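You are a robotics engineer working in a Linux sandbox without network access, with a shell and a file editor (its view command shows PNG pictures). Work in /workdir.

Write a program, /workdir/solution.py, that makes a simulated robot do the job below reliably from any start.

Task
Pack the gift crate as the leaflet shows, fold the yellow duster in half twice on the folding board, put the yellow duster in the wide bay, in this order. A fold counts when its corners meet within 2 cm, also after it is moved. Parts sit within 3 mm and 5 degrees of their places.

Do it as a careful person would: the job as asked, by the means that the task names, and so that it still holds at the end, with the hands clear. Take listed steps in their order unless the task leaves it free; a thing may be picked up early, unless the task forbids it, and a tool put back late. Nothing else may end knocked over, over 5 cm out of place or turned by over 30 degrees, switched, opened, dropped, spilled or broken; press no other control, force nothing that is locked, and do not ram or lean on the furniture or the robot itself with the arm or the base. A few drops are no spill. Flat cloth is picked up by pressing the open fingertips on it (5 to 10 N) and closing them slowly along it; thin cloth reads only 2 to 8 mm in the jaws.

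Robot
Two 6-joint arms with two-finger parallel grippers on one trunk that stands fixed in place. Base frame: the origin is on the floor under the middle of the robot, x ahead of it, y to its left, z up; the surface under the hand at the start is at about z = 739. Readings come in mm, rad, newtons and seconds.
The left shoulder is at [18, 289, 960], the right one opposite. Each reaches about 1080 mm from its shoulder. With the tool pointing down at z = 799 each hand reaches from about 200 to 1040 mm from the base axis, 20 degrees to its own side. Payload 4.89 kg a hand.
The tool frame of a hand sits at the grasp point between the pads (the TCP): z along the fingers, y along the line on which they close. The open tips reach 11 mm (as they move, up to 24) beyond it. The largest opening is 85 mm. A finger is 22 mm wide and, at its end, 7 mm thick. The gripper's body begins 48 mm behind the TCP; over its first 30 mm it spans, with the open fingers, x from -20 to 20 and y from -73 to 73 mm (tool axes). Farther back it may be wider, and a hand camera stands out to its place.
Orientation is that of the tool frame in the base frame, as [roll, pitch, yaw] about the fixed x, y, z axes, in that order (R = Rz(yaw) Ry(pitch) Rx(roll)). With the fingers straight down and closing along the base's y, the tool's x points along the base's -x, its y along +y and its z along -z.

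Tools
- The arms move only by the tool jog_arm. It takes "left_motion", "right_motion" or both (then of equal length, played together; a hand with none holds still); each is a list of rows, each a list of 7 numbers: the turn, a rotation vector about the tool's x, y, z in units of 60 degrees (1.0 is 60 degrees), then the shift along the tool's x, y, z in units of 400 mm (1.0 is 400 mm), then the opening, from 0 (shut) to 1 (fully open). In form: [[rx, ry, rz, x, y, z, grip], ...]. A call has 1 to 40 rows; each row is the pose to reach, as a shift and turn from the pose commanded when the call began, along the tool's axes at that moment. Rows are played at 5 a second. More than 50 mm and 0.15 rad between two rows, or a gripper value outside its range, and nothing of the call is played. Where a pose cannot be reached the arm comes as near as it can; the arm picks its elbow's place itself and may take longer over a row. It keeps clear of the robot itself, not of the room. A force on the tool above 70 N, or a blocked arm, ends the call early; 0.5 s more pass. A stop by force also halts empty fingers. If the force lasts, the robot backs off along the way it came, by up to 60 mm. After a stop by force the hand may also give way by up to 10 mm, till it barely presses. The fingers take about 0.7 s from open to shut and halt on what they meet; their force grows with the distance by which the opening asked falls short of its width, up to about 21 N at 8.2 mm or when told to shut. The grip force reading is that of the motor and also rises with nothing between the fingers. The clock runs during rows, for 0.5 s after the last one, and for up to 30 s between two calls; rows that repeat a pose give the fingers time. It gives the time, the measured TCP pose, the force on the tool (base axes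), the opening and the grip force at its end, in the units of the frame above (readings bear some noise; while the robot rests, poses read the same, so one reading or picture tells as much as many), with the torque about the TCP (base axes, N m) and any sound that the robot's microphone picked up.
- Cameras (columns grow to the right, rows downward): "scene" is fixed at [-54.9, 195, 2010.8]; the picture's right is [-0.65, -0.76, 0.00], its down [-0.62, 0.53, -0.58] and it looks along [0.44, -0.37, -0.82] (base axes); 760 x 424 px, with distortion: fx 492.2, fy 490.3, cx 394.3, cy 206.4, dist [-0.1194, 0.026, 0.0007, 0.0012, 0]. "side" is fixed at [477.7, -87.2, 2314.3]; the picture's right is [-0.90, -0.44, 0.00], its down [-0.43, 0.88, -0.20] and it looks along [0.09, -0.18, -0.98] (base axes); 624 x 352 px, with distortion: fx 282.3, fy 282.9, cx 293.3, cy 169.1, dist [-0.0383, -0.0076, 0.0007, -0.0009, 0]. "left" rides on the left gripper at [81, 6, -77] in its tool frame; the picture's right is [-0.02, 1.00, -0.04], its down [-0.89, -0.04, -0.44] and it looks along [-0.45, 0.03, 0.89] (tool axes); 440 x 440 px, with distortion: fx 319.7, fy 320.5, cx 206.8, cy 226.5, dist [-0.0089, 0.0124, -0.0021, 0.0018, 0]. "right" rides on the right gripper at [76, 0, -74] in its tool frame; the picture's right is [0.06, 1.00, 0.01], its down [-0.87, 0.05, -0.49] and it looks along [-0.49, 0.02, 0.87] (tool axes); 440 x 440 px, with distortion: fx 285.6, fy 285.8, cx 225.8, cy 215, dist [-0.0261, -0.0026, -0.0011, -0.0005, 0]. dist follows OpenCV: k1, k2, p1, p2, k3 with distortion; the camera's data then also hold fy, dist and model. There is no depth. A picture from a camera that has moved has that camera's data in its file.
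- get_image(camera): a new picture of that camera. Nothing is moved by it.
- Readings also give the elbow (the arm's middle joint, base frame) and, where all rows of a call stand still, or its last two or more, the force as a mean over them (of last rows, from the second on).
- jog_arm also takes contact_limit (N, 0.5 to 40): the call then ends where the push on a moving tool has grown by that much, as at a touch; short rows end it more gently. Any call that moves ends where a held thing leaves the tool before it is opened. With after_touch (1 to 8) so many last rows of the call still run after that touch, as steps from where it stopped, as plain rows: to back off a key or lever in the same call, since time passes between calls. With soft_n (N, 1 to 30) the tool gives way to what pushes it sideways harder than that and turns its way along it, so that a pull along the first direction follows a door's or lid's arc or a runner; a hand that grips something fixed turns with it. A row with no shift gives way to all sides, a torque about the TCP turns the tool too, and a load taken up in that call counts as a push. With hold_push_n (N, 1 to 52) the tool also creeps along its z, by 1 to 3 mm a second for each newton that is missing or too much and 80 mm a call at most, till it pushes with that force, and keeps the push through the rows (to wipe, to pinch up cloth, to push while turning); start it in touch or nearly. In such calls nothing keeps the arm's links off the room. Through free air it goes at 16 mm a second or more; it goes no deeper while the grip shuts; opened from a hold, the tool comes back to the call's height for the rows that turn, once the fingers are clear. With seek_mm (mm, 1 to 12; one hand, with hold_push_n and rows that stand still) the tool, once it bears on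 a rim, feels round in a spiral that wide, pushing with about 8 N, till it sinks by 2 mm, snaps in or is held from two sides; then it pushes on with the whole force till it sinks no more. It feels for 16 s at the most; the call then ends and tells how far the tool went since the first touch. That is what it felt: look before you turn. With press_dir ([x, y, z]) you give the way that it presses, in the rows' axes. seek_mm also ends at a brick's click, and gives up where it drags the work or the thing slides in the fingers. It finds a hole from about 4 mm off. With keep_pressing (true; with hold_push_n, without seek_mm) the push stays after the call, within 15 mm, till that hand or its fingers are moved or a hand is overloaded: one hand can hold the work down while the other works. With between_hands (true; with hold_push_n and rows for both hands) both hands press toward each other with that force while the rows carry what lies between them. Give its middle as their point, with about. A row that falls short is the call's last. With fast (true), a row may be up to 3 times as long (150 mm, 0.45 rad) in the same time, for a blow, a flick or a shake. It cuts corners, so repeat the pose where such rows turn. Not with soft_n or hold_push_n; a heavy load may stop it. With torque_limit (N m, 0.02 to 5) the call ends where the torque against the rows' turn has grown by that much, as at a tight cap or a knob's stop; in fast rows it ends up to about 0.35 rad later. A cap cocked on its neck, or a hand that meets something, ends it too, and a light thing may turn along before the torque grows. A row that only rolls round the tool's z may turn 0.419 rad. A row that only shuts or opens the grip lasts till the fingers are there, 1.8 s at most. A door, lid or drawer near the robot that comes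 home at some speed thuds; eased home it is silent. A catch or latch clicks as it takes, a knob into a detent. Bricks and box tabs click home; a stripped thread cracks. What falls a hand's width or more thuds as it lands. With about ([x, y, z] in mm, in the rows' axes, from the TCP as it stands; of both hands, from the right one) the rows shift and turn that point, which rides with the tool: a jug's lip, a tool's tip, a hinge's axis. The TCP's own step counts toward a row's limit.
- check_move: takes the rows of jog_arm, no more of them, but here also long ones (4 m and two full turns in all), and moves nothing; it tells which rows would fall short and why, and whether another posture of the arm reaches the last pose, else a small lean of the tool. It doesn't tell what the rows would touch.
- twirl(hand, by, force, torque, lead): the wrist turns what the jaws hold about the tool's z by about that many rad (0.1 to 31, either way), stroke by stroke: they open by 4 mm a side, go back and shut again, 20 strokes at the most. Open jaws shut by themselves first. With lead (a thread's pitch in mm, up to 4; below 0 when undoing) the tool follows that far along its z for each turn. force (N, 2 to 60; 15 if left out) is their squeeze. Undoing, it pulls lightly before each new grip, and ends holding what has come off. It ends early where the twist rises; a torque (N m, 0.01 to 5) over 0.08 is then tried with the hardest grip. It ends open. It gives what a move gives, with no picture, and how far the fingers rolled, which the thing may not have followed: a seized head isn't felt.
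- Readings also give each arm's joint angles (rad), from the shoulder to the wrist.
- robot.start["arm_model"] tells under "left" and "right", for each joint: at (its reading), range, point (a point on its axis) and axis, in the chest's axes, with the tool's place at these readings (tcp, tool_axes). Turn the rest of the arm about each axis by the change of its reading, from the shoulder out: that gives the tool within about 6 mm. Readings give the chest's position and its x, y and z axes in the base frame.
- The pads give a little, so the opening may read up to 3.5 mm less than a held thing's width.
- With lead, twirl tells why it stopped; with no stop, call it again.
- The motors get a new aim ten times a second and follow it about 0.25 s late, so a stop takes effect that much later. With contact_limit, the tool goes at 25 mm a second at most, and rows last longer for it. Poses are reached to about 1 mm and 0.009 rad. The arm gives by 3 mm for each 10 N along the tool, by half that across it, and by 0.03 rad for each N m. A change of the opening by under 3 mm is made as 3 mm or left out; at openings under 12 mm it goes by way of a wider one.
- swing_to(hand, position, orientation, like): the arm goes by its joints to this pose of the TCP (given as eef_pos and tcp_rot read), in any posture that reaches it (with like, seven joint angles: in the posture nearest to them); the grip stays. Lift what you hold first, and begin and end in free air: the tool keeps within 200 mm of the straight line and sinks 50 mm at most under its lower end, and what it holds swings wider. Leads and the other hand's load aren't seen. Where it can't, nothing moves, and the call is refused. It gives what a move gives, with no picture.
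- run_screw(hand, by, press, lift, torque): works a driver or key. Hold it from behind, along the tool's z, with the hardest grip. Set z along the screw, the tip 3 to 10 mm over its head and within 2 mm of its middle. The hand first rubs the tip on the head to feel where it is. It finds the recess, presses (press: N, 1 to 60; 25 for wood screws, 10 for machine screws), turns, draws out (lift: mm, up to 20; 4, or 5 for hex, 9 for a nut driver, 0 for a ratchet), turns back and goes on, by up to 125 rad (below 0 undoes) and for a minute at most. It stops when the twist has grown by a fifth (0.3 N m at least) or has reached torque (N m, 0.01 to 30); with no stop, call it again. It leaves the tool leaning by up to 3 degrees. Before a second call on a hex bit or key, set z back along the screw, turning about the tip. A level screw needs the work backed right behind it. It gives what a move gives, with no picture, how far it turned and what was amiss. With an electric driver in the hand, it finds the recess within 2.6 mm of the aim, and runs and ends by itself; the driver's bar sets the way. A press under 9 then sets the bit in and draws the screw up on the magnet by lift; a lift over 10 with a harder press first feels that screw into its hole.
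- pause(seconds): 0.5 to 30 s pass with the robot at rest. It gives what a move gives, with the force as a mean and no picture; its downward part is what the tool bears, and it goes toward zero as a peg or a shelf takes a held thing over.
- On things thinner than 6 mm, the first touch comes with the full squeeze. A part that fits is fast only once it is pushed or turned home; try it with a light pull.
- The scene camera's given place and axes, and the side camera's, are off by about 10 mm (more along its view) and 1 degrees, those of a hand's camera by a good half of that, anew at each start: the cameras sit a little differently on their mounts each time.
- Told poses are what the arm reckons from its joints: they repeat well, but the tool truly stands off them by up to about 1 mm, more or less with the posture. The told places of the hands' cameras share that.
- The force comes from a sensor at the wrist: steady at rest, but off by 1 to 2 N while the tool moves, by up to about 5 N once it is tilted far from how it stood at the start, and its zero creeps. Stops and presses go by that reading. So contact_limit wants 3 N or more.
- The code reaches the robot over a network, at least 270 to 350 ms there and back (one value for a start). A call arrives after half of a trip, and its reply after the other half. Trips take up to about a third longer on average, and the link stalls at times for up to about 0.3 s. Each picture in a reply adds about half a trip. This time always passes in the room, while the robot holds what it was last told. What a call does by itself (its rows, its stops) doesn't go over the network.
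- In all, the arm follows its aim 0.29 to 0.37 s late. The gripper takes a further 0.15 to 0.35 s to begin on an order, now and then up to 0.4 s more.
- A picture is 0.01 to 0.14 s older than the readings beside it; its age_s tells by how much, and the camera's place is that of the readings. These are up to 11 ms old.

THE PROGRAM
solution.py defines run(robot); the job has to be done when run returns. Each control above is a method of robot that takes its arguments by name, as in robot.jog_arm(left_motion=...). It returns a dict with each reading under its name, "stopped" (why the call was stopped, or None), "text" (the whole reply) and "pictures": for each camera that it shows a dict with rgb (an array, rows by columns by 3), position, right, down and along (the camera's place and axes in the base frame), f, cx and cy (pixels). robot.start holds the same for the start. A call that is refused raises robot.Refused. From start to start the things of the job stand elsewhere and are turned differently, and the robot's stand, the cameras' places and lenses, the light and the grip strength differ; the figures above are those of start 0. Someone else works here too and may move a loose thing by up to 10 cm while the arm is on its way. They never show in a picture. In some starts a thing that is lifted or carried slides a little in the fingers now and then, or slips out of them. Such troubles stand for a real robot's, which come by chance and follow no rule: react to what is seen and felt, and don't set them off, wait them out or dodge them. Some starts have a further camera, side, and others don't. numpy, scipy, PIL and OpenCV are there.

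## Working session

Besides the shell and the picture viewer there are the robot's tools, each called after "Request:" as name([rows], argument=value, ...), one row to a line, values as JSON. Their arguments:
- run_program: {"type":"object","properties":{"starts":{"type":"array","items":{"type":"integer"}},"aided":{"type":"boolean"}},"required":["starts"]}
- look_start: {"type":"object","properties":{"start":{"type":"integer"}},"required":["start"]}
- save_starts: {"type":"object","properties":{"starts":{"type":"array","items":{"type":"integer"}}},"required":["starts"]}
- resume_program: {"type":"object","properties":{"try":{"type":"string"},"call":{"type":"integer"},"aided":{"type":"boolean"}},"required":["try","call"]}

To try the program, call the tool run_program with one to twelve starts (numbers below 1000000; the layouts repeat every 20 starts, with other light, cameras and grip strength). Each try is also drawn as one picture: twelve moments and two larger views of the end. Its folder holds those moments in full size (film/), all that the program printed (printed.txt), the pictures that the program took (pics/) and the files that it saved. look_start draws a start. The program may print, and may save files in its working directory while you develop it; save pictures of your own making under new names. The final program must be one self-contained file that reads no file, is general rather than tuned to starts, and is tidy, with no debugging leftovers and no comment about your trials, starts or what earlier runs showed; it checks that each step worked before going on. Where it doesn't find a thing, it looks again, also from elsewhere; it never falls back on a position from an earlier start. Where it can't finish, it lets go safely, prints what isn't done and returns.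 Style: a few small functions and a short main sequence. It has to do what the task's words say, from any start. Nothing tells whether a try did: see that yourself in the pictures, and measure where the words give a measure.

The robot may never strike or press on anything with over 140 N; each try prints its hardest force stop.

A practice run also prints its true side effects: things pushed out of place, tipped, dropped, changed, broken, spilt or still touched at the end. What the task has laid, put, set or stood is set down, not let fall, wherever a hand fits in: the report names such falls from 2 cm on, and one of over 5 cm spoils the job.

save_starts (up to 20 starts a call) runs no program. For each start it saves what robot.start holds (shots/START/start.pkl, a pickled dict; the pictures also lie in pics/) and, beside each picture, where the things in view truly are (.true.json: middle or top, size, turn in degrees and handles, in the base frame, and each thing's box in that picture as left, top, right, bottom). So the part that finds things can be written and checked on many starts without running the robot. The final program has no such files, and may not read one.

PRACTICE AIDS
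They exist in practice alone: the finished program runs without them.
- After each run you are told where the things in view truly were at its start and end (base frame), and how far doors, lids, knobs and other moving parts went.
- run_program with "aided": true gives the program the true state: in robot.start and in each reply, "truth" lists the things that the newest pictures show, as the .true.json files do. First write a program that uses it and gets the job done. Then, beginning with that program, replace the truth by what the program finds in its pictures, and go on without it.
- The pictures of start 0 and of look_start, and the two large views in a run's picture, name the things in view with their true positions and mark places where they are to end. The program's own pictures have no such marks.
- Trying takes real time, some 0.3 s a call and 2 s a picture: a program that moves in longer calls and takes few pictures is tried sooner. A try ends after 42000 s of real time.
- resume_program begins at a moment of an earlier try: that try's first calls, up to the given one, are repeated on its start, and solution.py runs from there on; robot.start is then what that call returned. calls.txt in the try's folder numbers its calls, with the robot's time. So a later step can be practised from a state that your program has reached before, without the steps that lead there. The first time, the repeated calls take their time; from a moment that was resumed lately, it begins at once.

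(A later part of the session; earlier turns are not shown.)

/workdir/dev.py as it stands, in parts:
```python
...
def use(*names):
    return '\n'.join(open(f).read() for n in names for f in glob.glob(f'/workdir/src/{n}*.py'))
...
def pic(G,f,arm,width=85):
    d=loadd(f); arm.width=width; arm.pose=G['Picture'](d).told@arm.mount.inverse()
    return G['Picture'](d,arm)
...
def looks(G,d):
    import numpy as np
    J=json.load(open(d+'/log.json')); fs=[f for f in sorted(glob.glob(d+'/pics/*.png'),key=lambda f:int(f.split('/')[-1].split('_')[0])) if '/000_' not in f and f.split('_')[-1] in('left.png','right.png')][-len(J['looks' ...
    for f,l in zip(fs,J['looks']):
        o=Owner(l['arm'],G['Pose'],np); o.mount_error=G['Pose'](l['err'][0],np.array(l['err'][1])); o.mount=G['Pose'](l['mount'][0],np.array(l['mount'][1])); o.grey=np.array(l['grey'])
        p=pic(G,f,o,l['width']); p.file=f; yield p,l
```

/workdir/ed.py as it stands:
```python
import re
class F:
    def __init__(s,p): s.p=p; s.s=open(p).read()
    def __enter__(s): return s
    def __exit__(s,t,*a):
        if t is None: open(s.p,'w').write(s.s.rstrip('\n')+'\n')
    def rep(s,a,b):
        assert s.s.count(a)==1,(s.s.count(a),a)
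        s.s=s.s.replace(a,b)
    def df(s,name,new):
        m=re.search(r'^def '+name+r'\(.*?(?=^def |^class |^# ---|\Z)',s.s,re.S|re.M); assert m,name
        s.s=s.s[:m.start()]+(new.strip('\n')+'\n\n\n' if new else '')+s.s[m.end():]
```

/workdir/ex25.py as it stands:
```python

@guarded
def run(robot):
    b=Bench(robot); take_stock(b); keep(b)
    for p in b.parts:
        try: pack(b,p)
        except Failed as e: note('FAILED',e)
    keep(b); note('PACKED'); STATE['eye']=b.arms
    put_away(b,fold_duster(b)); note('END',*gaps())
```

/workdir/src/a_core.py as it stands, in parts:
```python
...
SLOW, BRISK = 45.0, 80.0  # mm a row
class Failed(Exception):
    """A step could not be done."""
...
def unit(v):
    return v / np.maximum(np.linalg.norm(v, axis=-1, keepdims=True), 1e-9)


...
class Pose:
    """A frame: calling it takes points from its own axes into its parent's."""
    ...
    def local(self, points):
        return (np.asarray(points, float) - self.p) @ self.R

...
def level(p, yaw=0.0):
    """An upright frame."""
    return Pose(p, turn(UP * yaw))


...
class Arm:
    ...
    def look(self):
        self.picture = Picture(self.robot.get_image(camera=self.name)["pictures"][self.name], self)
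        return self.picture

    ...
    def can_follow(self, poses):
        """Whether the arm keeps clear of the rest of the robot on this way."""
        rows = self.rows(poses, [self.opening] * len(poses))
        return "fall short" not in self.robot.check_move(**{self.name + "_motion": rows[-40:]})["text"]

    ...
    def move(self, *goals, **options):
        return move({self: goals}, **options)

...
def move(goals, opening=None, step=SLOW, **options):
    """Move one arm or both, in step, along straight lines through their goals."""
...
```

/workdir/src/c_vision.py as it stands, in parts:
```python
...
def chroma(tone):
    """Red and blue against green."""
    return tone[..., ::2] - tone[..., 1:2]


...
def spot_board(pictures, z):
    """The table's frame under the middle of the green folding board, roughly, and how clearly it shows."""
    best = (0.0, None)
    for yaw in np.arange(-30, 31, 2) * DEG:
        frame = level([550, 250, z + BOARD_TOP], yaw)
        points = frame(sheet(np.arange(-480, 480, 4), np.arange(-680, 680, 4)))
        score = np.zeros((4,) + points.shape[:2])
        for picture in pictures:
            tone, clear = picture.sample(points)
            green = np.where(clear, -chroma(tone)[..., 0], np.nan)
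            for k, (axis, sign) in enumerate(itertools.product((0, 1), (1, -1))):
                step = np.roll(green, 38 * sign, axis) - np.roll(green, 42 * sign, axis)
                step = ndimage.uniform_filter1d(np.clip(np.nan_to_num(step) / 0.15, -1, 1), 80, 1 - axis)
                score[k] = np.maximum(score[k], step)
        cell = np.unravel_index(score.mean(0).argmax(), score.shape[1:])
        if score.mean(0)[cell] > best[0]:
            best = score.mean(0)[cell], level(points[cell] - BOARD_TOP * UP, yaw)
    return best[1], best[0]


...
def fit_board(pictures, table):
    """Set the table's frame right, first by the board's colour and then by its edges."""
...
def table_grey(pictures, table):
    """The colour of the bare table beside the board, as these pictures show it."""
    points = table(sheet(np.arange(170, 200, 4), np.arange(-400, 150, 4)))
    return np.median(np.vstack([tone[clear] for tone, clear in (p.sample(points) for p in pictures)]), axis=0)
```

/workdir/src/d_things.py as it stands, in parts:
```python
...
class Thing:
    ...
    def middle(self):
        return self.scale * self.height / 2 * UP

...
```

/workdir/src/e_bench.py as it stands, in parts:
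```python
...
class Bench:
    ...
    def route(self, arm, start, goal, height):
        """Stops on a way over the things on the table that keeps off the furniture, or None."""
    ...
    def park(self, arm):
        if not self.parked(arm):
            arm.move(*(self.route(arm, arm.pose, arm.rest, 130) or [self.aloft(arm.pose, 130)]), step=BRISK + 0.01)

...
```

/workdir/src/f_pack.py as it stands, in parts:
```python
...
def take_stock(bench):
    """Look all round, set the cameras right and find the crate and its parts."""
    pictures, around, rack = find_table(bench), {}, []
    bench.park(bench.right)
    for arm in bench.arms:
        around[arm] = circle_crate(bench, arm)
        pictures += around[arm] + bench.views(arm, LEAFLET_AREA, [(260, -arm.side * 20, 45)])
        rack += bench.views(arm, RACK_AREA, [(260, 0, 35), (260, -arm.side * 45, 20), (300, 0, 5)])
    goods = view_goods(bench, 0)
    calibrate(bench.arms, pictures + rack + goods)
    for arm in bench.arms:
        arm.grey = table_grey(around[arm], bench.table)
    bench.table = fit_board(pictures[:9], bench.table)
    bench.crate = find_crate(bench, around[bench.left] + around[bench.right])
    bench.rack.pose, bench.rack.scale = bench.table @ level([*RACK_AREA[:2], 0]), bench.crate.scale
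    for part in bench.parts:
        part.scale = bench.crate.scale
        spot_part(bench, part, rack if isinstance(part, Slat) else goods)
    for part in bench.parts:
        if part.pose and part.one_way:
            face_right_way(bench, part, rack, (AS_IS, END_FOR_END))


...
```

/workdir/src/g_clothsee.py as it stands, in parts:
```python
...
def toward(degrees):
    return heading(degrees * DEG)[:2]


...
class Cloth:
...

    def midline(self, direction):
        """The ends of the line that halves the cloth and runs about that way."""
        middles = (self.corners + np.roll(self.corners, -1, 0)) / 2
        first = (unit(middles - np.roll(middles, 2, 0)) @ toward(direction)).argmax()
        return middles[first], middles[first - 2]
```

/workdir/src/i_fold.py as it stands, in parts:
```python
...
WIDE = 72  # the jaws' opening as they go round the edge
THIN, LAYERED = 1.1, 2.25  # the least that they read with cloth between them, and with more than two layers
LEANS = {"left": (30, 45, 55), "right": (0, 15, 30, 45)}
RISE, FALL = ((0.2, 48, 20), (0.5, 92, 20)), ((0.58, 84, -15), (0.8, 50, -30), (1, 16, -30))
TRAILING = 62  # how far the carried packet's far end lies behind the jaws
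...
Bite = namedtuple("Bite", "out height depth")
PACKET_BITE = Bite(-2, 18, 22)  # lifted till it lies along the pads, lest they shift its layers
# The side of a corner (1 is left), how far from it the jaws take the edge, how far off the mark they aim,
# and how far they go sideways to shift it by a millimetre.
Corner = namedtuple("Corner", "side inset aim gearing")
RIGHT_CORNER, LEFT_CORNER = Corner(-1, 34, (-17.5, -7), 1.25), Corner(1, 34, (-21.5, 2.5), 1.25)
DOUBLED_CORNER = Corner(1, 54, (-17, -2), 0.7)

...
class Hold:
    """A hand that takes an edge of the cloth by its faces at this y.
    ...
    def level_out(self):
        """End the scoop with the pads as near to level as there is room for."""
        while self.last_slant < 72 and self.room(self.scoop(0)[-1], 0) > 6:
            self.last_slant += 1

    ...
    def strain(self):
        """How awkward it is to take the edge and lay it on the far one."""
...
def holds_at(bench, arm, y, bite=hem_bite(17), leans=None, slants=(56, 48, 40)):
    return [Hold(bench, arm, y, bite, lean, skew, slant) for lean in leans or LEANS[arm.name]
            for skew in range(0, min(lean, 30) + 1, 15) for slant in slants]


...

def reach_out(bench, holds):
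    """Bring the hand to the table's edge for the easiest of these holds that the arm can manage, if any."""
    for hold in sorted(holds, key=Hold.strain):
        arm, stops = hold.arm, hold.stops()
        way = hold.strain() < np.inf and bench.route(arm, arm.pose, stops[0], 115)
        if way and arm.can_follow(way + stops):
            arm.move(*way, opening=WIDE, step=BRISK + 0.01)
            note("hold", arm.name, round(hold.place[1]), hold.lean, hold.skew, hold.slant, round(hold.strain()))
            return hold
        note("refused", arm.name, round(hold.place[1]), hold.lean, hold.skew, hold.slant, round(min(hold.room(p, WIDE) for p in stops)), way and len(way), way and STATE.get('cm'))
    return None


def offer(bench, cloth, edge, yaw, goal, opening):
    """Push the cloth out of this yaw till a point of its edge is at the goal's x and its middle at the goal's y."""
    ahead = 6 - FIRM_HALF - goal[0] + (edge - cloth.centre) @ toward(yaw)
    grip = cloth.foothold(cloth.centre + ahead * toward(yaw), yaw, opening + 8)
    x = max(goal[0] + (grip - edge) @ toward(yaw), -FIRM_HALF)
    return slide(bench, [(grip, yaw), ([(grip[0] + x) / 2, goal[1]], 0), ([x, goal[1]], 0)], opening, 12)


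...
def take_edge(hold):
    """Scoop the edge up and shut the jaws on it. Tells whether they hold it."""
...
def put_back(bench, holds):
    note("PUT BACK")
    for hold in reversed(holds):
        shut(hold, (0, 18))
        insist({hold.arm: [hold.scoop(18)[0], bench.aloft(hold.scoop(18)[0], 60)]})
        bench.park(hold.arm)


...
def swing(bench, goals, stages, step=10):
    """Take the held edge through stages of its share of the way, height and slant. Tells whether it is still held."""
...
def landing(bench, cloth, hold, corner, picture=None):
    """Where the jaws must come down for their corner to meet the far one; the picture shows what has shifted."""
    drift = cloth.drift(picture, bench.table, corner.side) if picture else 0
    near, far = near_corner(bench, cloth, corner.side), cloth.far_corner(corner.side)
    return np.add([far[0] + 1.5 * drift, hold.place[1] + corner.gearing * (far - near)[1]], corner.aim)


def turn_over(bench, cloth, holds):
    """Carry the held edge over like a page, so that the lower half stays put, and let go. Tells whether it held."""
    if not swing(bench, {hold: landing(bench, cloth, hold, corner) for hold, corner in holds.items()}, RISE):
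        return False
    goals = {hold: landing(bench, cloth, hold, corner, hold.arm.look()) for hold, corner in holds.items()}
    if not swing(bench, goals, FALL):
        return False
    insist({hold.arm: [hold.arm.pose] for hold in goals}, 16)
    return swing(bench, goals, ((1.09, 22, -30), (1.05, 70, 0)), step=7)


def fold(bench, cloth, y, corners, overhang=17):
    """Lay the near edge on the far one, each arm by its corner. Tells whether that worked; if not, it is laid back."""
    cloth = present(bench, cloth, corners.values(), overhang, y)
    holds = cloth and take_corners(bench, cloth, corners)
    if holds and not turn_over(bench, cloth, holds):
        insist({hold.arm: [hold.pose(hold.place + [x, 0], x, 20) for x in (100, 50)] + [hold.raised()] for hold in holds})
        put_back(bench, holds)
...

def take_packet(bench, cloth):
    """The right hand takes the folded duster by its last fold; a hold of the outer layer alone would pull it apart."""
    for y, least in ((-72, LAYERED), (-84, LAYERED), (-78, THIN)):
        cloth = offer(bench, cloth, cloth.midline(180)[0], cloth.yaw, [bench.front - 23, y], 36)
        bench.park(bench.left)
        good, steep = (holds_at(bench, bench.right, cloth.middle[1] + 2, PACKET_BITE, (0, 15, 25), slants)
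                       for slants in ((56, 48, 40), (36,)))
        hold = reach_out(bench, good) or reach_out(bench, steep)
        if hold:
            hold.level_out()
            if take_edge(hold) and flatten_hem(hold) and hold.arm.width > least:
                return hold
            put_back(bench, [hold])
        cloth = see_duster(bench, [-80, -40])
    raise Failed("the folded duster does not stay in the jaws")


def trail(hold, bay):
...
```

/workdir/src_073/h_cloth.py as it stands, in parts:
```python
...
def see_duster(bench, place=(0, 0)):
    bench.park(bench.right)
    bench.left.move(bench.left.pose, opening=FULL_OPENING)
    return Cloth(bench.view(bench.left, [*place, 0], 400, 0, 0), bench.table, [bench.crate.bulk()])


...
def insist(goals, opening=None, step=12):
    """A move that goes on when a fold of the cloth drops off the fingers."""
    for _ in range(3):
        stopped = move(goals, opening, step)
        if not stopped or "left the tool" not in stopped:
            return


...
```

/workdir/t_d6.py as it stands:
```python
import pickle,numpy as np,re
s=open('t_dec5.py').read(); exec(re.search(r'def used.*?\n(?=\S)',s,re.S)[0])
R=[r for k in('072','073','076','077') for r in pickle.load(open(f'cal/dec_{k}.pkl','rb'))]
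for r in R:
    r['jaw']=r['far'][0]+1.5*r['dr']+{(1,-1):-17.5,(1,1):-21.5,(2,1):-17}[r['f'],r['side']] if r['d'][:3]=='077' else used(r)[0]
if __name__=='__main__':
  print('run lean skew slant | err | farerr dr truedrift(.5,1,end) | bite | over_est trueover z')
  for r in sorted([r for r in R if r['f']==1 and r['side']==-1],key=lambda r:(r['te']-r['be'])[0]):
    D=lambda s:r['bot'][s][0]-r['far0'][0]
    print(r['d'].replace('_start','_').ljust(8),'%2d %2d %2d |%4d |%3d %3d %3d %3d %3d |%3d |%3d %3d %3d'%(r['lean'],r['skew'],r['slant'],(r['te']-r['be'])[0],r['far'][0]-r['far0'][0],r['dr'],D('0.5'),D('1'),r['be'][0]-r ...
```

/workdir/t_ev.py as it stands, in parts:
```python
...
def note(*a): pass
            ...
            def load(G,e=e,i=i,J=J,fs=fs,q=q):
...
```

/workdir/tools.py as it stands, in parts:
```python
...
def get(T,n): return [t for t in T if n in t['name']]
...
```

```bash
cd /workdir && python3 - <<'E'
from t_d6 import *
for k in((1,-1,'right'),(1,1,'left'),(2,1,'left'),(2,1,'right')):
    Q=[r for r in R if (r['f'],r['side'],r['arm'])==k]; b=np.array([r['te'][0]-r['jaw'] for r in Q]); print(k,len(Q),b.mean().round(1),np.median(b).round(1),b.std().round(1),'after',np.mean([r['be'][0]-r['bot']['1'][0] for r in Q]).round(1))
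E
cat > e1.py <<'E'
from ed import F
with F('src/c_vision.py') as f:
    f.rep("""                step = np.roll(green, 38 * sign, axis) - np.roll(green, 42 * sign, axis)
                step = ndimage.uniform_filter1d(np.clip(np.nan_to_num(step) / 0.15, -1, 1), 80, 1 - axis)
""","""                steps = [np.roll(green, (40 - n) * sign, axis) - np.roll(green, (40 + n) * sign, axis) for n in (2, 4)]
                step = ndimage.uniform_filter1d(np.clip(np.nan_to_num(steps) / 0.15, -1, 1).mean(0), 80, 1 - axis)
""")
with F('src/g_clothsee.py') as f:
    f.rep("""    def midline(self, direction):
        \"\"\"The ends of the line that halves the cloth and runs about that way.\"\"\"
        middles = (self.corners + np.roll(self.corners, -1, 0)) / 2
        first = (unit(middles - np.roll(middles, 2, 0)) @ toward(direction)).argmax()
""","""    def midline(self, direction):
        \"\"\"The ends of the line that halves the cloth and runs about that way; in a strip it is the long one.\"\"\"
        middles = (self.corners + np.roll(self.corners, -1, 0)) / 2
        lines = middles - np.roll(middles, 2, 0)
        lengths = np.linalg.norm(lines, axis=1)
        first = (unit(lines) @ toward(direction) * (lengths > 0.7 * lengths.max())).argmax()
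""")
with F('src/i_fold.py') as f:
    f.rep("RISE, FALL = ((0.2, 48, 20), (0.5, 92, 20)), ((0.58, 84, -15), (0.8, 50, -30), (1, 16, -30))",
          "RISE, FALL = ((0.2, 54, 20), (0.53, 116, 5), (0.6, 110, -15)), ((0.8, 72, -30), (0.95, 40, -30), (1, 16, -30))")
    f.rep("far[0] + 1.5 * drift","far[0] + drift")
    f.df('turn_over','''def turn_over(bench, cloth, holds):
    """Carry the held edge over like a page, follow the far edge if that has slid, and let go. Tells whether it held."""
    goals = {hold: landing(bench, cloth, hold, corner) - [5, 0] for hold, corner in holds.items()}
    if not swing(bench, goals, RISE + FALL):
        return False
    for _ in range(2):
        before, goals = goals, {hold: landing(bench, cloth, hold, corner, hold.arm.look()) for hold, corner in holds.items()}
        miss = max(abs(goals[hold] - before[hold])[0] for hold in holds)
        note("AIM", [(before[hold].round(1).tolist(), goals[hold].round(1).tolist()) for hold in holds])
        if not swing(bench, goals, FALL if miss > 3 else FALL[-1:]):
            return False
        if miss <= 3:
            break
    [hold.arm.look() for hold in holds]  # DEBUG
    insist({hold.arm: [hold.arm.pose] for hold in goals}, 16)
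    return swing(bench, goals, ((1.09, 22, -30), (1.05, 70, 0)), step=7)
''')
    f.df('reach_out','''def reach_out(bench, holds):
    """Bring the hand to the table's edge for the easiest of these holds that the arm can manage, if any."""
    holds = sorted((hold for hold in holds if hold.strain() < np.inf), key=Hold.strain)
    for hold, height in itertools.product(holds, (115, 40)):
        arm, stops = hold.arm, hold.stops()
        way = (arm is bench.left or height > 100) and bench.route(arm, arm.pose, stops[0], height)
        if way and arm.can_follow(way + stops):
            arm.move(*way, opening=WIDE, step=BRISK + 0.01)
            note("hold", arm.name, round(hold.place[1]), hold.lean, hold.skew, hold.slant, round(hold.strain()))
            return hold
        note("refused", arm.name, round(hold.place[1]), hold.lean, hold.skew, hold.slant, way and STATE.get('cm'))
    return None
''')
    f.df('take_packet','''def take_packet(bench, cloth):
    """The right hand takes the folded duster by its last fold; it tries again if the layers do not lie flat in it."""
    for y, more, (least, most) in ((-72, 0, (LAYERED, 7)), (-84, 4, (LAYERED, 7)), (-78, 0, (THIN, 18))):
        cloth = offer(bench, cloth, cloth.midline(180)[0], cloth.yaw, [bench.front - 23 - more, y], 36)
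        bench.park(bench.left)
        bite = Bite(-2 - more, 18 + more, 22)
        good, steep = (holds_at(bench, bench.right, cloth.middle[1] + 2, bite, (0, 15, 25), slants)
                       for slants in ((56, 48, 40), (36,)))
        hold = reach_out(bench, good) or reach_out(bench, steep)
        if hold:
            hold.level_out()
            if take_edge(hold) and least < hold.arm.width < most:
                return hold
            put_back(bench, [hold])
        cloth = see_duster(bench, [-80, -40])
    raise Failed("the folded duster does not stay in the jaws")
''')
    f.rep("PACKET_BITE = Bite(-2, 18, 22)  # lifted till it lies along the pads, lest they shift its layers\n","")
E
python3 e1.py
cat > t_sb.py <<'E'
from dev import *
exec(use('a_','b_','c_'))
import itertools,multiprocessing as mp
def one(d):
    cv2.setNumThreads(1)
    try: A=list(itertools.islice(looks(globals(),d),8))
    except Exception as e: return
    if 'find_table' not in A[0][1]['by']: return
    b=[t for p,l in A for t in l['truth'] if 'folding' in t['name']][0]; TT=level(np.add(b['top'],[0,0,-5]),np.radians(b['yaw']+90))
    t0,s=spot_board([A[0][0]],740); t1=TT
    if glob.glob(d+'/state.pkl'):
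        q=pickle.load(open(d+'/state.pkl','rb')); P=[pic(globals(),d+'/pics/000_left.png',A[0][0].owner)]+[p for p,l in A]
        for p in P: p.owner.mount_error=Pose(*q['arms']['left'][:2])
        g=table_grey(P[2:],t0)
        for p in P: p.owner.grey=g
        t1=fit_board(P,t0); e=np.abs(chroma(g-q['arms']['left'][2])).max()
    else: e=0
    return round(s,2),d[5:],TT.local(t0.p).round(),TT.local(t1.p).round(1),round(float(e),3)
D={f.split('start')[1]:f[:-9] for f in sorted(glob.glob('runs/0[4-9]*/log.json'))}
with mp.Pool(2) as P: R=sorted([r for r in P.map(one,D.values()) if r],key=lambda r:r[0])
print(len(R),*R[:4],sep='\n'); print(np.abs([r[2] for r in R]).max(0),np.abs([r[3] for r in R]).max(0),max(r[4] for r in R))
E
python3 t_sb.py
```

```text
(1, -1, 'right') 46 15.2 14.8 5.0 after 1.0
(1, 1, 'left') 46 15.6 15.8 4.3 after 0.4
(2, 1, 'left') 26 16.8 17.6 3.5 after 0.2
(2, 1, 'right') 19 18.2 18.8 4.2 after 0.2
89
(np.float64(0.68), '078_start156', array([-0., -6.,  9.]), array([0., 0., 0.]), 0.0)
(np.float64(0.78), '078_start158', array([10.,  2., -5.]), array([ 1.5,  0.5, -1.8]), 0.0)
(np.float64(0.81), '046_start38', array([ 2.,  6., -5.]), array([ 1. ,  1.6, -0.3]), 0.007)
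(np.float64(0.81), '073_start65', array([1., 2., 6.]), array([-0.2,  0.1, -0.6]), 0.003)
[13. 14. 10.] [2.2 1.9 2. ] 0.062
```

```bash
cd /workdir && cat > e1.py <<'E'
from ed import F
with F('src/i_fold.py') as f:
    f.rep("Corner(-1, 34, (-17.5, -7), 1.25), Corner(1, 34, (-21.5, 2.5), 1.25)","Corner(-1, 34, (-12.5, -7.5), 1.25), Corner(1, 34, (-15, 1.5), 1.25)")
    f.rep("Corner(1, 54, (-17, -2), 0.7)","Corner(1, 54, (-19.5, -2), 0.7)")
with F('src/f_pack.py') as f:
    f.rep("""    for arm in bench.arms:
        arm.grey = table_grey(around[arm], bench.table)
    bench.table = fit_board(pictures[:9], bench.table)
""","""    bench.left.grey = table_grey(around[bench.left], bench.table)
    bench.table = fit_board(pictures[:9], bench.table)
    for arm in bench.arms:
        arm.grey = table_grey(around[arm], bench.table)
""")
    f.rep("fit_board(pictures[:9], bench.table)","fit_board([picture for picture in pictures[:9] if picture.owner is bench.left], bench.table)")
E
python3 e1.py; sh mk.sh ex25.py ''
```

```text
(no output)
```

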